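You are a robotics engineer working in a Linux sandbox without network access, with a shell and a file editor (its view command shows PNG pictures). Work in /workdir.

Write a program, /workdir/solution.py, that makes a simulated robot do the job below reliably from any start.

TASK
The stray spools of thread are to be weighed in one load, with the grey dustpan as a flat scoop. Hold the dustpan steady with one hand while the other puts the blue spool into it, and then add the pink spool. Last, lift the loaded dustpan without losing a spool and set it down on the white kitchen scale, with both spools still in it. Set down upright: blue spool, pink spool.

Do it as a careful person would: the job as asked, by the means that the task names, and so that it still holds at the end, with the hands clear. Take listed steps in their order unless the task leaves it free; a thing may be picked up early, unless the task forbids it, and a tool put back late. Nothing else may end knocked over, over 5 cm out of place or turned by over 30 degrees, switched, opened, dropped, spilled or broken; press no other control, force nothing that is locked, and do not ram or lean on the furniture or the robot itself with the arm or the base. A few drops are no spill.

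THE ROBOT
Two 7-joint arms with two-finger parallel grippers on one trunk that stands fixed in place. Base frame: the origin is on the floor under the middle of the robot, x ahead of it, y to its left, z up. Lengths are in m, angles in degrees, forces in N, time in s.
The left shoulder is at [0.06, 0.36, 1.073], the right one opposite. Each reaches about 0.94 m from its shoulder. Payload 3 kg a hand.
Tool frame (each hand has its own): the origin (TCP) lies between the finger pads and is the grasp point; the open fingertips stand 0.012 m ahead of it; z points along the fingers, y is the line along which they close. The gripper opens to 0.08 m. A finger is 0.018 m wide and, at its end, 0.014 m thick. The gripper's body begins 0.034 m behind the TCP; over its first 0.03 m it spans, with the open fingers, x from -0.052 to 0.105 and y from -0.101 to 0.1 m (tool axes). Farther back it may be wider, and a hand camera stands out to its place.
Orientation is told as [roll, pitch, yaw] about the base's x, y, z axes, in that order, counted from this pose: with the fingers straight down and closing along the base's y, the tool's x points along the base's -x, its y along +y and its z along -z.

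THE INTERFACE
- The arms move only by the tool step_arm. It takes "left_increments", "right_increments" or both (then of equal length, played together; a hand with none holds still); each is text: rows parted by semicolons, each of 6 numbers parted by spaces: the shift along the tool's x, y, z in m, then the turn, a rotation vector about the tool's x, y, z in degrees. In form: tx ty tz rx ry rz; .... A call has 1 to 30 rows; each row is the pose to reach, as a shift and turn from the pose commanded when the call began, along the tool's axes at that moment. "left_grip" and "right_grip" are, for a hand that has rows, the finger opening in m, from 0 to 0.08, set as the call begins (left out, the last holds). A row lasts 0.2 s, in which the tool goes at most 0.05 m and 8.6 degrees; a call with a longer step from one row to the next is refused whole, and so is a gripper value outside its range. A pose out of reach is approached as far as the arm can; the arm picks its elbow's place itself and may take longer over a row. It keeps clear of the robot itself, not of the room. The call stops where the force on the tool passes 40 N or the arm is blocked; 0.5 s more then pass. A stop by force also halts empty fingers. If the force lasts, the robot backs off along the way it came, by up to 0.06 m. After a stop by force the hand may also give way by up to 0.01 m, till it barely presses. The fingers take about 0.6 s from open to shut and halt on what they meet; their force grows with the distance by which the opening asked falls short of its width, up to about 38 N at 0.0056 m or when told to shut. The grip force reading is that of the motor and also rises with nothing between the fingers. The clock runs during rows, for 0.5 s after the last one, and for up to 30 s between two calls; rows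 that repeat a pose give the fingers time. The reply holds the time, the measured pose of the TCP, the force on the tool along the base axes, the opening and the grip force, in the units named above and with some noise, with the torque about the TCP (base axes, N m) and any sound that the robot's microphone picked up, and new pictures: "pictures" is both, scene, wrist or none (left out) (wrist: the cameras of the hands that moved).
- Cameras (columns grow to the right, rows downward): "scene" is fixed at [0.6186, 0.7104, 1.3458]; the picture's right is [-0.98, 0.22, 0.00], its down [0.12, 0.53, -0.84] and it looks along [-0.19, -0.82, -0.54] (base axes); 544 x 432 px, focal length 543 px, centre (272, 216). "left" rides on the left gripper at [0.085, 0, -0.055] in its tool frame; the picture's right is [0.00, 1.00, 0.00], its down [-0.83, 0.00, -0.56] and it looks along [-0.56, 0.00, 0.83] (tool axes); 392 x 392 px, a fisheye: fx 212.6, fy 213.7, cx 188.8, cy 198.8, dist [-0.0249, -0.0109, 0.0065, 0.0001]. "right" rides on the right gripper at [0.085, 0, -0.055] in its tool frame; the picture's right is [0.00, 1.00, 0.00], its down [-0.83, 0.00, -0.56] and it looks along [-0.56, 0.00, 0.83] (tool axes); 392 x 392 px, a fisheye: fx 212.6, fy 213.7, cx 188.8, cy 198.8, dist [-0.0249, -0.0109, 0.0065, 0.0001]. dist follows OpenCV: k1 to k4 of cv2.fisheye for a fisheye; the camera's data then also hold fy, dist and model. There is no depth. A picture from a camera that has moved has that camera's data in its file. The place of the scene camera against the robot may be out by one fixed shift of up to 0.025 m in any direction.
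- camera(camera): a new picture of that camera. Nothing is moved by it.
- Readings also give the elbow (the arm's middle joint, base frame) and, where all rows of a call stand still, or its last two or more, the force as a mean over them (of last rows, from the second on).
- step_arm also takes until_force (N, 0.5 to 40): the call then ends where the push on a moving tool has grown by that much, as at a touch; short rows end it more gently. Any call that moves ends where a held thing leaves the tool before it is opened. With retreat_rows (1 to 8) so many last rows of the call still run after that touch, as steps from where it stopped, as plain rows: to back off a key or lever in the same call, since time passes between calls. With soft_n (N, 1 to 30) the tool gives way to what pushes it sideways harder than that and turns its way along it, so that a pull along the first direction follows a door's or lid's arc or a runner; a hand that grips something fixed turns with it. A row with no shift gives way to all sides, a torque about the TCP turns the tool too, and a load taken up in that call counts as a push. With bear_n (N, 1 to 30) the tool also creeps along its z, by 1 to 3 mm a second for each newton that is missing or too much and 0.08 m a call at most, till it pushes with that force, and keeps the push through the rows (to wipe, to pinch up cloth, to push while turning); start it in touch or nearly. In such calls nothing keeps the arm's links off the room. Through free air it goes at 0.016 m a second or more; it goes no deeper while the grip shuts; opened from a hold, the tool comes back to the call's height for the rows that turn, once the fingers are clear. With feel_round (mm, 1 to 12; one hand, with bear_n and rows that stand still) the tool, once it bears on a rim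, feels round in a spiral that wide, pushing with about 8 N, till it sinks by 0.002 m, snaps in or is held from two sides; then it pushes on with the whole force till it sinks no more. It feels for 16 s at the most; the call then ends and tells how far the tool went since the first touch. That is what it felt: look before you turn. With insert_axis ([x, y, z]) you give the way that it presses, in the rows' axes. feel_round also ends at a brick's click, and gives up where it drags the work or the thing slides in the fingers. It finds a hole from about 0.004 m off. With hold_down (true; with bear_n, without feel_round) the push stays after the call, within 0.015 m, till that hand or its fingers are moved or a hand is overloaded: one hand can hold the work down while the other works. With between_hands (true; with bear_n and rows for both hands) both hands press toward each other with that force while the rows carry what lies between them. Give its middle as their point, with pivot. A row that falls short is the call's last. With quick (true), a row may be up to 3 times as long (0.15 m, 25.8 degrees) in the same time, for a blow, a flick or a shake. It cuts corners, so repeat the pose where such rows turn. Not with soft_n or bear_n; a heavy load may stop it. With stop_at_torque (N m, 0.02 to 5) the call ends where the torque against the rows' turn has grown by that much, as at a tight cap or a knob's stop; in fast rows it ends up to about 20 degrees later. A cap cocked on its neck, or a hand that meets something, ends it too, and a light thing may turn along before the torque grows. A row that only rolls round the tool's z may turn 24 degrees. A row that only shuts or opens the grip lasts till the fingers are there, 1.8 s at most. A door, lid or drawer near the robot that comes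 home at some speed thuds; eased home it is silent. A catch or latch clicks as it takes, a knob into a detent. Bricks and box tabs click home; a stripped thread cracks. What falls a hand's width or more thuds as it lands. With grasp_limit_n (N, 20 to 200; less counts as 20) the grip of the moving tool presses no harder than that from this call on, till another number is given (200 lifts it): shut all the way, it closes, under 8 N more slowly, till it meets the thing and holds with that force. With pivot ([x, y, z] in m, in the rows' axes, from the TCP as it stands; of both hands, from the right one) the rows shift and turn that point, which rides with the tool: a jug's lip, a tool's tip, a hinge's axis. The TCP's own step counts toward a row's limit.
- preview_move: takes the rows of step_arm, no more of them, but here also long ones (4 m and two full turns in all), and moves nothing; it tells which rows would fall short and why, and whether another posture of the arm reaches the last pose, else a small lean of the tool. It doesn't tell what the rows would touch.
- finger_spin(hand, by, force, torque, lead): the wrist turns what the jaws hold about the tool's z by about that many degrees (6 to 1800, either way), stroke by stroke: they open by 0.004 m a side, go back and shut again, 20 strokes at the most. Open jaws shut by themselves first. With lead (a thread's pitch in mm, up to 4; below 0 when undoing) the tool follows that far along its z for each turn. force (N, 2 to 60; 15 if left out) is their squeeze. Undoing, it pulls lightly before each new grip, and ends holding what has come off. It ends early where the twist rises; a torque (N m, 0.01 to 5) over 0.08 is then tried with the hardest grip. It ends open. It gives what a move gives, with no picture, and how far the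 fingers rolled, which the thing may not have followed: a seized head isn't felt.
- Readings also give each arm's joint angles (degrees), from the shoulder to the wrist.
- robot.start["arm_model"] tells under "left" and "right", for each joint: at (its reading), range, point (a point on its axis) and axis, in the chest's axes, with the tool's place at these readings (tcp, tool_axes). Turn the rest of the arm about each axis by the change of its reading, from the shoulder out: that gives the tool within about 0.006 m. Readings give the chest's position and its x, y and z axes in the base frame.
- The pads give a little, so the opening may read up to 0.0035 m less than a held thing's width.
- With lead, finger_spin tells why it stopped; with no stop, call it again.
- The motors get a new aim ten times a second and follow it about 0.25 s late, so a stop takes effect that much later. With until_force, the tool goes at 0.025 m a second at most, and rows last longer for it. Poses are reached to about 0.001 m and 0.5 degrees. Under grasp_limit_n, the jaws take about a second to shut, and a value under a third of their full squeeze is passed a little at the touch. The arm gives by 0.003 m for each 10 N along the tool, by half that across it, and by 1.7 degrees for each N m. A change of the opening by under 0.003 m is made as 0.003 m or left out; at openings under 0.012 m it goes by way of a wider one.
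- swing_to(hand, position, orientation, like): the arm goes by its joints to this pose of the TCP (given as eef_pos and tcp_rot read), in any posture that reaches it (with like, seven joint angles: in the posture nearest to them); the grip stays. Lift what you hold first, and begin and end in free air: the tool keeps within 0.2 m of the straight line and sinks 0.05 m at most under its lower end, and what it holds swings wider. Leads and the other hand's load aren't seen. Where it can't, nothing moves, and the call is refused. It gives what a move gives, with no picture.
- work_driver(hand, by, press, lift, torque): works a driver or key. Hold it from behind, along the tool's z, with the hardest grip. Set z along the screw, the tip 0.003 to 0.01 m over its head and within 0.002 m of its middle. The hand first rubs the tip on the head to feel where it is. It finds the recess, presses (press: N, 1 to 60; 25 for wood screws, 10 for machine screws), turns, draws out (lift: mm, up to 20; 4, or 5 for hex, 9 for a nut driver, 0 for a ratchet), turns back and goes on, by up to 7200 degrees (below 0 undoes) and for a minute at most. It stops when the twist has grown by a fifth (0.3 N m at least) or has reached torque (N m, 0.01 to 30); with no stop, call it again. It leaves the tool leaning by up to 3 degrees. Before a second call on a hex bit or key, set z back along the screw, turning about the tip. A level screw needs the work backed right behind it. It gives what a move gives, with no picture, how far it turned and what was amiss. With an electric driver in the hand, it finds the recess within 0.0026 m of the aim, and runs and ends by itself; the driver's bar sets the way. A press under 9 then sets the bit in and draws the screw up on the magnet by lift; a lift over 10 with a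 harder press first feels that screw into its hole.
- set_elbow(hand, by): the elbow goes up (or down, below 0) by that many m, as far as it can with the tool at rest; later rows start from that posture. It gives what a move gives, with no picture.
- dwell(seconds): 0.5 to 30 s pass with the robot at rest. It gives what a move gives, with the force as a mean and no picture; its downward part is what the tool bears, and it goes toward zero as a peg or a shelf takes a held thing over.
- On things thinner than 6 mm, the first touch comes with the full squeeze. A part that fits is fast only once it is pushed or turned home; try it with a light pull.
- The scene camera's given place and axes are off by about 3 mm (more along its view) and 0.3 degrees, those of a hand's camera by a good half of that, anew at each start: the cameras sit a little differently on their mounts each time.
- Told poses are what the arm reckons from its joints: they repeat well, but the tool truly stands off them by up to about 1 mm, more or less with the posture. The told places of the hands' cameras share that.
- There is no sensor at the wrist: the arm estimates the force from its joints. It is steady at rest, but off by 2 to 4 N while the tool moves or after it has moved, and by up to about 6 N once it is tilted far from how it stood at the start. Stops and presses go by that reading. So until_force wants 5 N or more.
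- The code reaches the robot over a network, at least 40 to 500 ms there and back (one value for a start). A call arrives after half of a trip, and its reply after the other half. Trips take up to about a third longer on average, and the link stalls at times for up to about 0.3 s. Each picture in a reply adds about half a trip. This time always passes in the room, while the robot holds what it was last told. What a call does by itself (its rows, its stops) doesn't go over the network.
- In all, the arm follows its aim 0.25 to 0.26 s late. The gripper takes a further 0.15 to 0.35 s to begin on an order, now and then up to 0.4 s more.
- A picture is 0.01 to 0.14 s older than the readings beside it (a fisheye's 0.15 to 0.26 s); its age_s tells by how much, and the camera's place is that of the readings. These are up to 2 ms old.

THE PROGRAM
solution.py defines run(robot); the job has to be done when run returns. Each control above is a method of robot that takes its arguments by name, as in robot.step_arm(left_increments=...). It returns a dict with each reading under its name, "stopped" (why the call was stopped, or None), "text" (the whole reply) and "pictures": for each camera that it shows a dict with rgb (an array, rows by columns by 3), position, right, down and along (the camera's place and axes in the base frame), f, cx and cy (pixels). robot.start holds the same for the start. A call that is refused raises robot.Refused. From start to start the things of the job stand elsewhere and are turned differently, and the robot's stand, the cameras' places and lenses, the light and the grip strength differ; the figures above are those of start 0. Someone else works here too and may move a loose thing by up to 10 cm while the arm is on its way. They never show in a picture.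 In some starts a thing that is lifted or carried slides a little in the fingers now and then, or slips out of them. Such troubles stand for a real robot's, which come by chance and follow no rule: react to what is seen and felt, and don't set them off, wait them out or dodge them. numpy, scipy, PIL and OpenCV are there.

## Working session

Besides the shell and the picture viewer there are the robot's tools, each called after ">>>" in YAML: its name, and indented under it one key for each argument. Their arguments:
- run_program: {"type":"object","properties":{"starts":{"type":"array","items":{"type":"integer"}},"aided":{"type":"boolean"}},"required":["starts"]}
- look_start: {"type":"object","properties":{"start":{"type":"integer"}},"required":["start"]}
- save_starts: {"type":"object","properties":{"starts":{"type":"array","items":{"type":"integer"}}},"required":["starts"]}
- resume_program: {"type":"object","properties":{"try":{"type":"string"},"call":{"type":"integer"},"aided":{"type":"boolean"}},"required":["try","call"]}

Start 0 reads:
time: 0.0
left_eef_pos: [0.4076, 0.0512, 1.071]
left_tcp_rot: [0.0, 0.0, 0.0]
left_ft_force: [0.0, 0.0, 0.0]
left_wrist_torque: [0.0, 0.0, 0.0]
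left_opening: 0.08
left_finger_force: 0.1
left_joint angles: [31.5, -14.3, 9.6, 134.2, 2.7, 59.8, 39.4]
left_elbow: [0.0538, 0.348, 1.3991]
right_eef_pos: [0.5477, -0.4147, 1.0224]
right_tcp_rot: [0.0, 0.1, 0.0]
right_ft_force: [0.0, 0.0, 0.0]
right_wrist_torque: [0.0, 0.0, 0.0]
right_opening: 0.08
right_finger_force: 0.0
right_joint angles: [-7.5, -6.3, 1.1, 133.5, 0.1, 52.8, -6.5]
right_elbow: [0.107, -0.3649, 1.396]
chest position: [-0.0001, 0.0002, 1.0728]
chest axes: [[1.0, -0.0002, 0.0], [0.0002, 1.0, 0.0], [0.0, 0.0, 1.0]]
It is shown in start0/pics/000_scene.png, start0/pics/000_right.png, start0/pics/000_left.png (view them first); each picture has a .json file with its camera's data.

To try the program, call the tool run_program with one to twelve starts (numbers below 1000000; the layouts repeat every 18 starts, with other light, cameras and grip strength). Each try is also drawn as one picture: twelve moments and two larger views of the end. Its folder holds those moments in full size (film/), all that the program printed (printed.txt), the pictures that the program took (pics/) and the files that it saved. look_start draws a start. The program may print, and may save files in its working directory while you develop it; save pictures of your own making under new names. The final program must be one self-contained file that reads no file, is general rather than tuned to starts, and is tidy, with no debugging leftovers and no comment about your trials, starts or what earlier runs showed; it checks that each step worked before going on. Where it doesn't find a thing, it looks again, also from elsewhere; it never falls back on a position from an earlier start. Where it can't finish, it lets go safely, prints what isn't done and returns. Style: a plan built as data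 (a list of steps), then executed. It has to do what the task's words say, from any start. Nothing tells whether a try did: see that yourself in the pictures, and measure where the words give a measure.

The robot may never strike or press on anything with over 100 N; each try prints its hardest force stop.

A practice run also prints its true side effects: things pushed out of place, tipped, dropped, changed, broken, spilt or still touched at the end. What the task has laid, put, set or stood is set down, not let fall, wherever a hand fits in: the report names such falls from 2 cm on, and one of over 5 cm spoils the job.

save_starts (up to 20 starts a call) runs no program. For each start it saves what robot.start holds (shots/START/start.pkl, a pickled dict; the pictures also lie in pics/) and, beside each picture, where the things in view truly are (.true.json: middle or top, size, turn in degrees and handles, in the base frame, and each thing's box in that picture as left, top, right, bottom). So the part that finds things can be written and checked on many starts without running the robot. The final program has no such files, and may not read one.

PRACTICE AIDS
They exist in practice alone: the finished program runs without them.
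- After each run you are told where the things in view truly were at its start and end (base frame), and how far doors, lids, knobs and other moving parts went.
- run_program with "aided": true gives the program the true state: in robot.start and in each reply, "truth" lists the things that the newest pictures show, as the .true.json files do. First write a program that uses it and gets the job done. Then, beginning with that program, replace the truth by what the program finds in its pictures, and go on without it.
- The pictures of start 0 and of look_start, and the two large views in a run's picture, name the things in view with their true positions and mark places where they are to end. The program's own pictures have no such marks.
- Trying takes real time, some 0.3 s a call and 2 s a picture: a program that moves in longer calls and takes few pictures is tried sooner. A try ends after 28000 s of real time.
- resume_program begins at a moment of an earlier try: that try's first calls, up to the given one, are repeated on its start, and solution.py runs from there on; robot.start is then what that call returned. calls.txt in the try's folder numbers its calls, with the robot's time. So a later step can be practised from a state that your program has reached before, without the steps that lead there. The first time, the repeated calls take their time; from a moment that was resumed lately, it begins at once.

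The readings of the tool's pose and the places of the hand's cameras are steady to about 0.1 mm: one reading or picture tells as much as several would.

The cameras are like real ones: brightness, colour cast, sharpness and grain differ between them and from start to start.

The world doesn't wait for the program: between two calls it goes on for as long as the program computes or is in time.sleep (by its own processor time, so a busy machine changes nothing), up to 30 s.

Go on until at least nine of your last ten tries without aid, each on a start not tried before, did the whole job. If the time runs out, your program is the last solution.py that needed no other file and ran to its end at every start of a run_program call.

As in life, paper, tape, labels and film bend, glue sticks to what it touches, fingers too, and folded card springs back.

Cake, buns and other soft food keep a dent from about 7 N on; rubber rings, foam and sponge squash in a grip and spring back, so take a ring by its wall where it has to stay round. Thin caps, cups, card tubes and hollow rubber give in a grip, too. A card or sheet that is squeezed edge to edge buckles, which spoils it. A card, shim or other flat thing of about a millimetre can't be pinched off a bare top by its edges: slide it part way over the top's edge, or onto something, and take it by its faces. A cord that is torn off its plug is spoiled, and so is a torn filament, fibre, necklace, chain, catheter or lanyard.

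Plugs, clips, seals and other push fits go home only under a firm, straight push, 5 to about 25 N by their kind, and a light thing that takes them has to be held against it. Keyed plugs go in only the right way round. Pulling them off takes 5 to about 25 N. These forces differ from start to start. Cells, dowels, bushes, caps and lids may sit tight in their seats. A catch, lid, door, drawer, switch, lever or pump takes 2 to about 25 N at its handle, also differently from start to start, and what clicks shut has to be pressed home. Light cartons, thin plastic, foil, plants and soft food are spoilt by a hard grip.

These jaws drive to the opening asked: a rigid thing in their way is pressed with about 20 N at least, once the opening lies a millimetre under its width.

```bash
cd /workdir; ls -laR . | head -50; cat start0/pics/*.json; python3 -c "import numpy, scipy, cv2, PIL; print(numpy.__version__, scipy.__version__, cv2.__version__, PIL.__version__)"; nproc; free -g
```

```text
.:
total 16
drwxr-xr-x  4 agent agent 4096 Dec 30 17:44 .
drwxr-xr-x 22 root  root  4096 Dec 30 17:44 ..
drwxr-xr-x  2 agent agent 4096 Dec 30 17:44 pics
drwxr-xr-x  3 agent agent 4096 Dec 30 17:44 start0

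./pics:
total 8
drwxr-xr-x 2 agent agent 4096 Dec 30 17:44 .
drwxr-xr-x 4 agent agent 4096 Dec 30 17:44 ..

./start0:
total 12
drwxr-xr-x 3 agent agent 4096 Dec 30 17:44 .
drwxr-xr-x 4 agent agent 4096 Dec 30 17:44 ..
drwxr-xr-x 2 agent agent 4096 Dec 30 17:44 pics

./start0/pics:
total 788
drwxr-xr-x 2 agent agent   4096 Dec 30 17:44 .
drwxr-xr-x 3 agent agent   4096 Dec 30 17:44 ..
-rw-r--r-- 1 agent agent    273 Jan  1  1970 000_left.json
-rw-r--r-- 1 agent agent 230154 Jan  1  1970 000_left.png
-rw-r--r-- 1 agent agent    274 Jan  1  1970 000_right.json
-rw-r--r-- 1 agent agent 209517 Jan  1  1970 000_right.png
-rw-r--r-- 1 agent agent    194 Jan  1  1970 000_scene.json
-rw-r--r-- 1 agent agent 336772 Jan  1  1970 000_scene.png
{"position": [0.3228, 0.0507, 1.1264], "right": [0.0006, 1.0, -0.0016], "down": [0.8268, 0.0004, 0.5625], "along": [0.5625, -0.0017, -0.8268], "f": 212.6, "cx": 188.8, "cy": 198.8, "fy": 213.7, "dist": [-0.0249, -0.0109, 0.0065, 0.0001], "model": "fisheye", "age_s": 0.202}{"position": [0.4621, -0.414, 1.0783], "right": [-0.0002, 1.0, -0.0011], "down": [0.8279, 0.0007, 0.5609], "along": [0.5609, -0.0008, -0.8279], "f": 212.6, "cx": 188.8, "cy": 198.8, "fy": 213.7, "dist": [-0.0249, -0.0109, 0.0065, 0.0001], "model": "fisheye", "age_s": 0.182}{"position": [0.6186, 0.7104, 1.3458], "right": [-0.9751, 0.2219, 0.0], "down": [0.12, 0.5275, -0.841], "along": [-0.1866, -0.8201, -0.541], "f": 542.8, "cx": 272.0, "cy": 216.0, "age_s": 0.031}2.3.5 1.16.1 4.12.0 12.3.0
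2
               total        used        free      shared  buff/cache   available
Mem:               3           0           3           0           0           3
Swap:              0           0           0
```

View /workdir/start0/pics/000_scene.png

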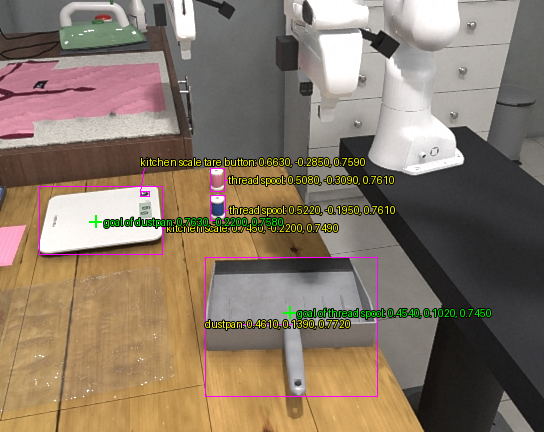

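View /workdir/start0/pics/000_right.png

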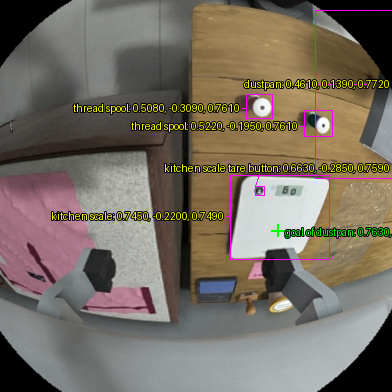

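View /workdir/start0/pics/000_left.png

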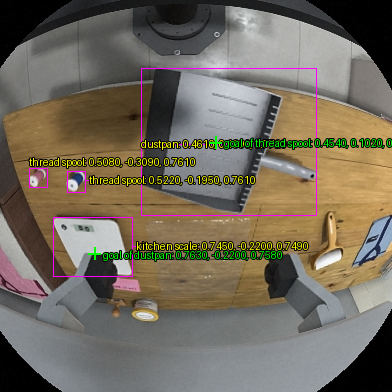

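>>> save_starts:
  starts: [0,1,2,3,4,5,6,7,8,9,10,11,12,13,14,15,16,17]

```text
shots/0: start.pkl, pics/000_scene.true.json, pics/000_right.true.json, pics/000_left.true.json
shots/1: start.pkl, pics/000_scene.true.json, pics/000_right.true.json, pics/000_left.true.json
shots/2: start.pkl, pics/000_scene.true.json, pics/000_right.true.json, pics/000_left.true.json
shots/3: start.pkl, pics/000_scene.true.json, pics/000_right.true.json, pics/000_left.true.json
shots/4: start.pkl, pics/000_scene.true.json, pics/000_right.true.json, pics/000_left.true.json
shots/5: start.pkl, pics/000_scene.true.json, pics/000_right.true.json, pics/000_left.true.json
shots/6: start.pkl, pics/000_scene.true.json, pics/000_right.true.json, pics/000_left.true.json
shots/7: start.pkl, pics/000_scene.true.json, pics/000_right.true.json, pics/000_left.true.json
shots/8: start.pkl, pics/000_scene.true.json, pics/000_right.true.json, pics/000_left.true.json
shots/9: start.pkl, pics/000_scene.true.json, pics/000_right.true.json, pics/000_left.true.json
shots/10: start.pkl, pics/000_scene.true.json, pics/000_right.true.json, pics/000_left.true.json
shots/11: start.pkl, pics/000_scene.true.json, pics/000_right.true.json, pics/000_left.true.json
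shots/12: start.pkl, pics/000_scene.true.json, pics/000_right.true.json, pics/000_left.true.json
shots/13: start.pkl, pics/000_scene.true.json, pics/000_right.true.json, pics/000_left.true.json
shots/14: start.pkl, pics/000_scene.true.json, pics/000_right.true.json, pics/000_left.true.json
shots/15: start.pkl, pics/000_scene.true.json, pics/000_right.true.json, pics/000_left.true.json
shots/16: start.pkl, pics/000_scene.true.json, pics/000_right.true.json, pics/000_left.true.json
shots/17: start.pkl, pics/000_scene.true.json, pics/000_right.true.json, pics/000_left.true.json
```

```bash
cd /workdir; ls -R shots/0; cat shots/0/pics/000_scene.true.json; echo; cat shots/0/pics/000_left.true.json; echo; python3 -c "
import pickle
d=pickle.load(open('shots/0/start.pkl','rb'))
for k,v in d.items():
    if k=='pictures':
        for c,p in v.items():
            print(c,{a:(b.shape if hasattr(b,'shape') and b.ndim==3 else b) for a,b in p.items()})
    else: print(k,repr(v))
"
```

```text
shots/0:
pics
start.pkl

shots/0/pics:
000_left.json
000_left.png
000_left.true.json
000_right.json
000_right.png
000_right.true.json
000_scene.json
000_scene.png
000_scene.true.json
{"time_s": 0.0, "things": [{"name": "dustpan", "centre": [0.461, 0.139, 0.772], "size": [0.343, 0.245, 0.064], "yaw": -101.0, "tilt": 0, "foot_top_z": [0.74, 0.804], "handles": [[0.482, 0.255, 0.789]], "box": [205, 257, 377, 396]}, {"name": "thread spool", "centre": [0.522, -0.195, 0.761], "size": [0.028, 0.028, 0.043], "yaw": -81.0, "tilt": 0, "foot_top_z": [0.74, 0.783], "box": [210, 195, 225, 220]}, {"name": "dustpan", "top": [0.454, 0.102, 0.745], "size": [0.143, 0.202], "yaw": -101.0}, {"name": "thread spool", "centre": [0.508, -0.309, 0.761], "size": [0.028, 0.028, 0.043], "yaw": -24.0, "tilt": 0, "foot_top_z":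 [0.74, 0.783], "box": [210, 168, 224, 191]}, {"name": "kitchen scale pan", "top": [0.763, -0.22, 0.758], "size": [0.176, 0.14], "yaw": -90.0}, {"name": "kitchen scale tare button", "centre": [0.663, -0.285, 0.759], "handles": [[0.663, -0.285, 0.761]], "moves": "slides", "axis": [0.0, 0.0, -1.0], "now": -0.0, "shut_open": [0.0, 0.002], "box": [140, 191, 149, 196]}, {"name": "kitchen scale", "centre": [0.745, -0.22, 0.749], "size": [0.2, 0.22, 0.018], "yaw": -90.0, "tilt": 0, "foot_top_z": [0.74, 0.758], "box": [39, 186, 162, 254]}]}
{"time_s": 0.0, "things": [{"name": "dustpan", "centre": [0.461, 0.139, 0.772], "size": [0.343, 0.245, 0.064], "yaw": -101.0, "tilt": 0, "foot_top_z": [0.74, 0.804], "handles": [[0.482, 0.255, 0.789]], "box": [141, 68, 316, 215]}, {"name": "thread spool", "centre": [0.522, -0.195, 0.761], "size": [0.028, 0.028, 0.043], "yaw": -81.0, "tilt": 0, "foot_top_z": [0.74, 0.783], "box": [67, 171, 85, 192]}, {"name": "dustpan", "top": [0.454, 0.102, 0.745], "size": [0.143, 0.202], "yaw": -101.0}, {"name": "thread spool", "centre": [0.508, -0.309, 0.761], "size": [0.028, 0.028, 0.043], "yaw": -24.0, "tilt": 0, "foot_top_z": [0.74, 0.783], "box": [29, 168, 47, 187]}, {"name": "kitchen scale pan", "top": [0.763, -0.22, 0.758], "size": [0.176, 0.14], "yaw": -90.0}, {"name": "kitchen scale tare button", "centre": [0.663, -0.285, 0.759], "handles": [[0.663, -0.285, 0.761]], "moves": "slides", "axis": [0.0, 0.0, -1.0], "now": -0.0, "shut_open": [0.0, 0.002]}, {"name": "kitchen scale", "centre": [0.745, -0.22, 0.749], "size": [0.2, 0.22, 0.018], "yaw": -90.0, "tilt": 0, "foot_top_z": [0.74, 0.758], "box": [53, 217, 132, 276]}]}
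stopped None
text 'time: 0.0\nleft_eef_pos: [0.4076, 0.0512, 1.071]\nleft_tcp_rot: [0.0, 0.0, 0.0]\nleft_ft_force: [0.0, 0.0, 0.0]\nleft_wrist_torque: [0.0, 0.0, 0.0]\nleft_opening: 0.08\nleft_finger_force: 0.1\nleft_joint angles: [31.5, -14.3, 9.6, 134.2, 2.7, 59.8, 39.4]\nleft_elbow: [0.0538, 0.348, 1.3991]\nright_eef_pos: [0.5477, -0.4147, 1.0224]\nright_tcp_rot: [0.0, 0.1, 0.0]\nright_ft_force: [0.0, 0.0, 0.0]\nright_wrist_torque: [0.0, 0.0, 0.0]\nright_opening: 0.08\nright_finger_force: 0.0\nright_joint angles: [-7.5, -6.3, 1.1, 133.5, 0.1, 52.8, -6.5]\nright_elbow: [0.107, -0.3649, 1.396]\nchest position: [-0.0001, 0.0002, 1.0728]\nchest axes: [[1.0, -0.0002, 0.0], [0.0002, 1.0, 0.0], [0.0, 0.0, 1.0]]'
time 0.0
left_eef_pos [0.4076, 0.0512, 1.071]
left_tcp_rot [0.0, 0.0, 0.0]
left_ft_force [0.0, 0.0, 0.0]
left_wrist_torque [0.0, 0.0, 0.0]
left_opening 0.08
left_finger_force 0.1
left_joint angles [31.5, -14.3, 9.6, 134.2, 2.7, 59.8, 39.4]
left_elbow [0.0538, 0.348, 1.3991]
right_eef_pos [0.5477, -0.4147, 1.0224]
right_tcp_rot [0.0, 0.1, 0.0]
right_ft_force [0.0, 0.0, 0.0]
right_wrist_torque [0.0, 0.0, 0.0]
right_opening 0.08
right_finger_force 0.0
right_joint angles [-7.5, -6.3, 1.1, 133.5, 0.1, 52.8, -6.5]
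right_elbow [0.107, -0.3649, 1.396]
chest position [-0.0001, 0.0002, 1.0728]
chest axes [[1.0, -0.0002, 0.0], [0.0002, 1.0, 0.0], [0.0, 0.0, 1.0]]
scene {'position': array([0.6186, 0.7104, 1.3458]), 'right': array([-0.9751,  0.2219,  0.    ]), 'down': array([ 0.12  ,  0.5275, -0.841 ]), 'along': array([-0.1866, -0.8201, -0.541 ]), 'f': 542.8, 'cx': 272.0, 'cy': 216.0, 'age_s': 0.031, 'rgb': (432, 544, 3)}
right {'position': array([ 0.4621, -0.414 ,  1.0783]), 'right': array([-2.0e-04,  1.0e+00, -1.1e-03]), 'down': array([8.279e-01, 7.000e-04, 5.609e-01]), 'along': array([ 5.609e-01, -8.000e-04, -8.279e-01]), 'f': 212.6, 'cx': 188.8, 'cy': 198.8, 'fy': 213.7, 'dist': array([-0.0249, -0.0109,  0.0065,  0.0001]), 'model': 'fisheye', 'age_s': 0.182, 'rgb': (392, 392, 3)}
left {'position': array([0.3228, 0.0507, 1.1264]), 'right': array([ 6.0e-04,  1.0e+00, -1.6e-03]), 'down': array([8.268e-01, 4.000e-04, 5.625e-01]), 'along': array([ 0.5625, -0.0017, -0.8268]), 'f': 212.6, 'cx': 188.8, 'cy': 198.8, 'fy': 213.7, 'dist': array([-0.0249, -0.0109,  0.0065,  0.0001]), 'model': 'fisheye', 'age_s': 0.202, 'rgb': (392, 392, 3)}
arm_model {'left': {'at': [31.52, -14.29, 9.59, 134.23, 2.73, 59.83, 39.44], 'range': [[-164.0, 164.0], [-99.0, 99.0], [-164.0, 164.0], [6.0, 174.0], [-164.0, 164.0], [-33.0, 179.0], [-209.0, 119.0]], 'point': [[0.06, 0.36, 0.0], [0.06, 0.36, 0.0], [-0.0065, 0.4008, 0.3062], [0.0535, 0.3478, 0.3263], [0.3394, 0.1074, 0.205], [0.3394, 0.1074, 0.205], [0.4075, 0.0514, 0.0981]], 'axis': [[0.0, 0.0, -1.0], [0.5229, 0.8524, 0.0], [0.2104, -0.1291, -0.9691], [0.6532, 0.7561, 0.0411], [-0.668, 0.5498, 0.5016], [0.6354, 0.7721, -0.0001], [-0.0008, 0.0008, 1.0]], 'slides': [False, False, False, False, False, False, False], 'tcp': [0.4076, 0.0514, -0.0019], 'tool_axes':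 [[-1.0, 0.0002, -0.0008], [0.0002, 1.0, -0.0008], [0.0008, -0.0008, -1.0]]}, 'right': {'at': [-7.45, -6.31, 1.06, 133.53, 0.11, 52.82, -6.51], 'range': [[-164.0, 164.0], [-99.0, 99.0], [-164.0, 164.0], [6.0, 174.0], [-164.0, 164.0], [-33.0, 179.0], [-209.0, 119.0]], 'point': [[0.06, -0.36, 0.0], [0.06, -0.36, 0.0], [0.0256, -0.3555, 0.3141], [0.1071, -0.3646, 0.3231], [0.4605, -0.4046, 0.1565], [0.4605, -0.4046, 0.1565], [0.5478, -0.4146, 0.0494]], 'axis': [[0.0, 0.0, 1.0], [0.1297, 0.9916, 0.0], [-0.1089, 0.0142, 0.9939], [0.1115, 0.9938, -0.002], [0.7911, -0.09, -0.605], [0.1127, 0.9936, -0.0005], [-0.001, -0.0004, -1.0]], 'slides': [False, False, False, False, False, False, False], 'tcp': [0.5477, -0.4146, -0.0506], 'tool_axes': [[-1.0, -0.0008, 0.001], [-0.0008, 1.0, -0.0004], [-0.001, -0.0004, -1.0]]}}
```

```bash
cd /workdir; mkdir -p tmp; python3 -c "
from PIL import Image, ImageDraw
for name,rng in (('a',range(0,9)),('b',range(9,18))):
    W=Image.new('RGB',(544*3,432*3))
    for k,i in enumerate(rng):
        im=Image.open(f'shots/{i}/pics/000_scene.png').convert('RGB')
        ImageDraw.Draw(im).text((5,5),str(i),fill=(255,255,0))
        W.paste(im,((k%3)*544,(k//3)*432))
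    W.save(f'tmp/scene_{name}.png')
"
```

```text
(no output)
```

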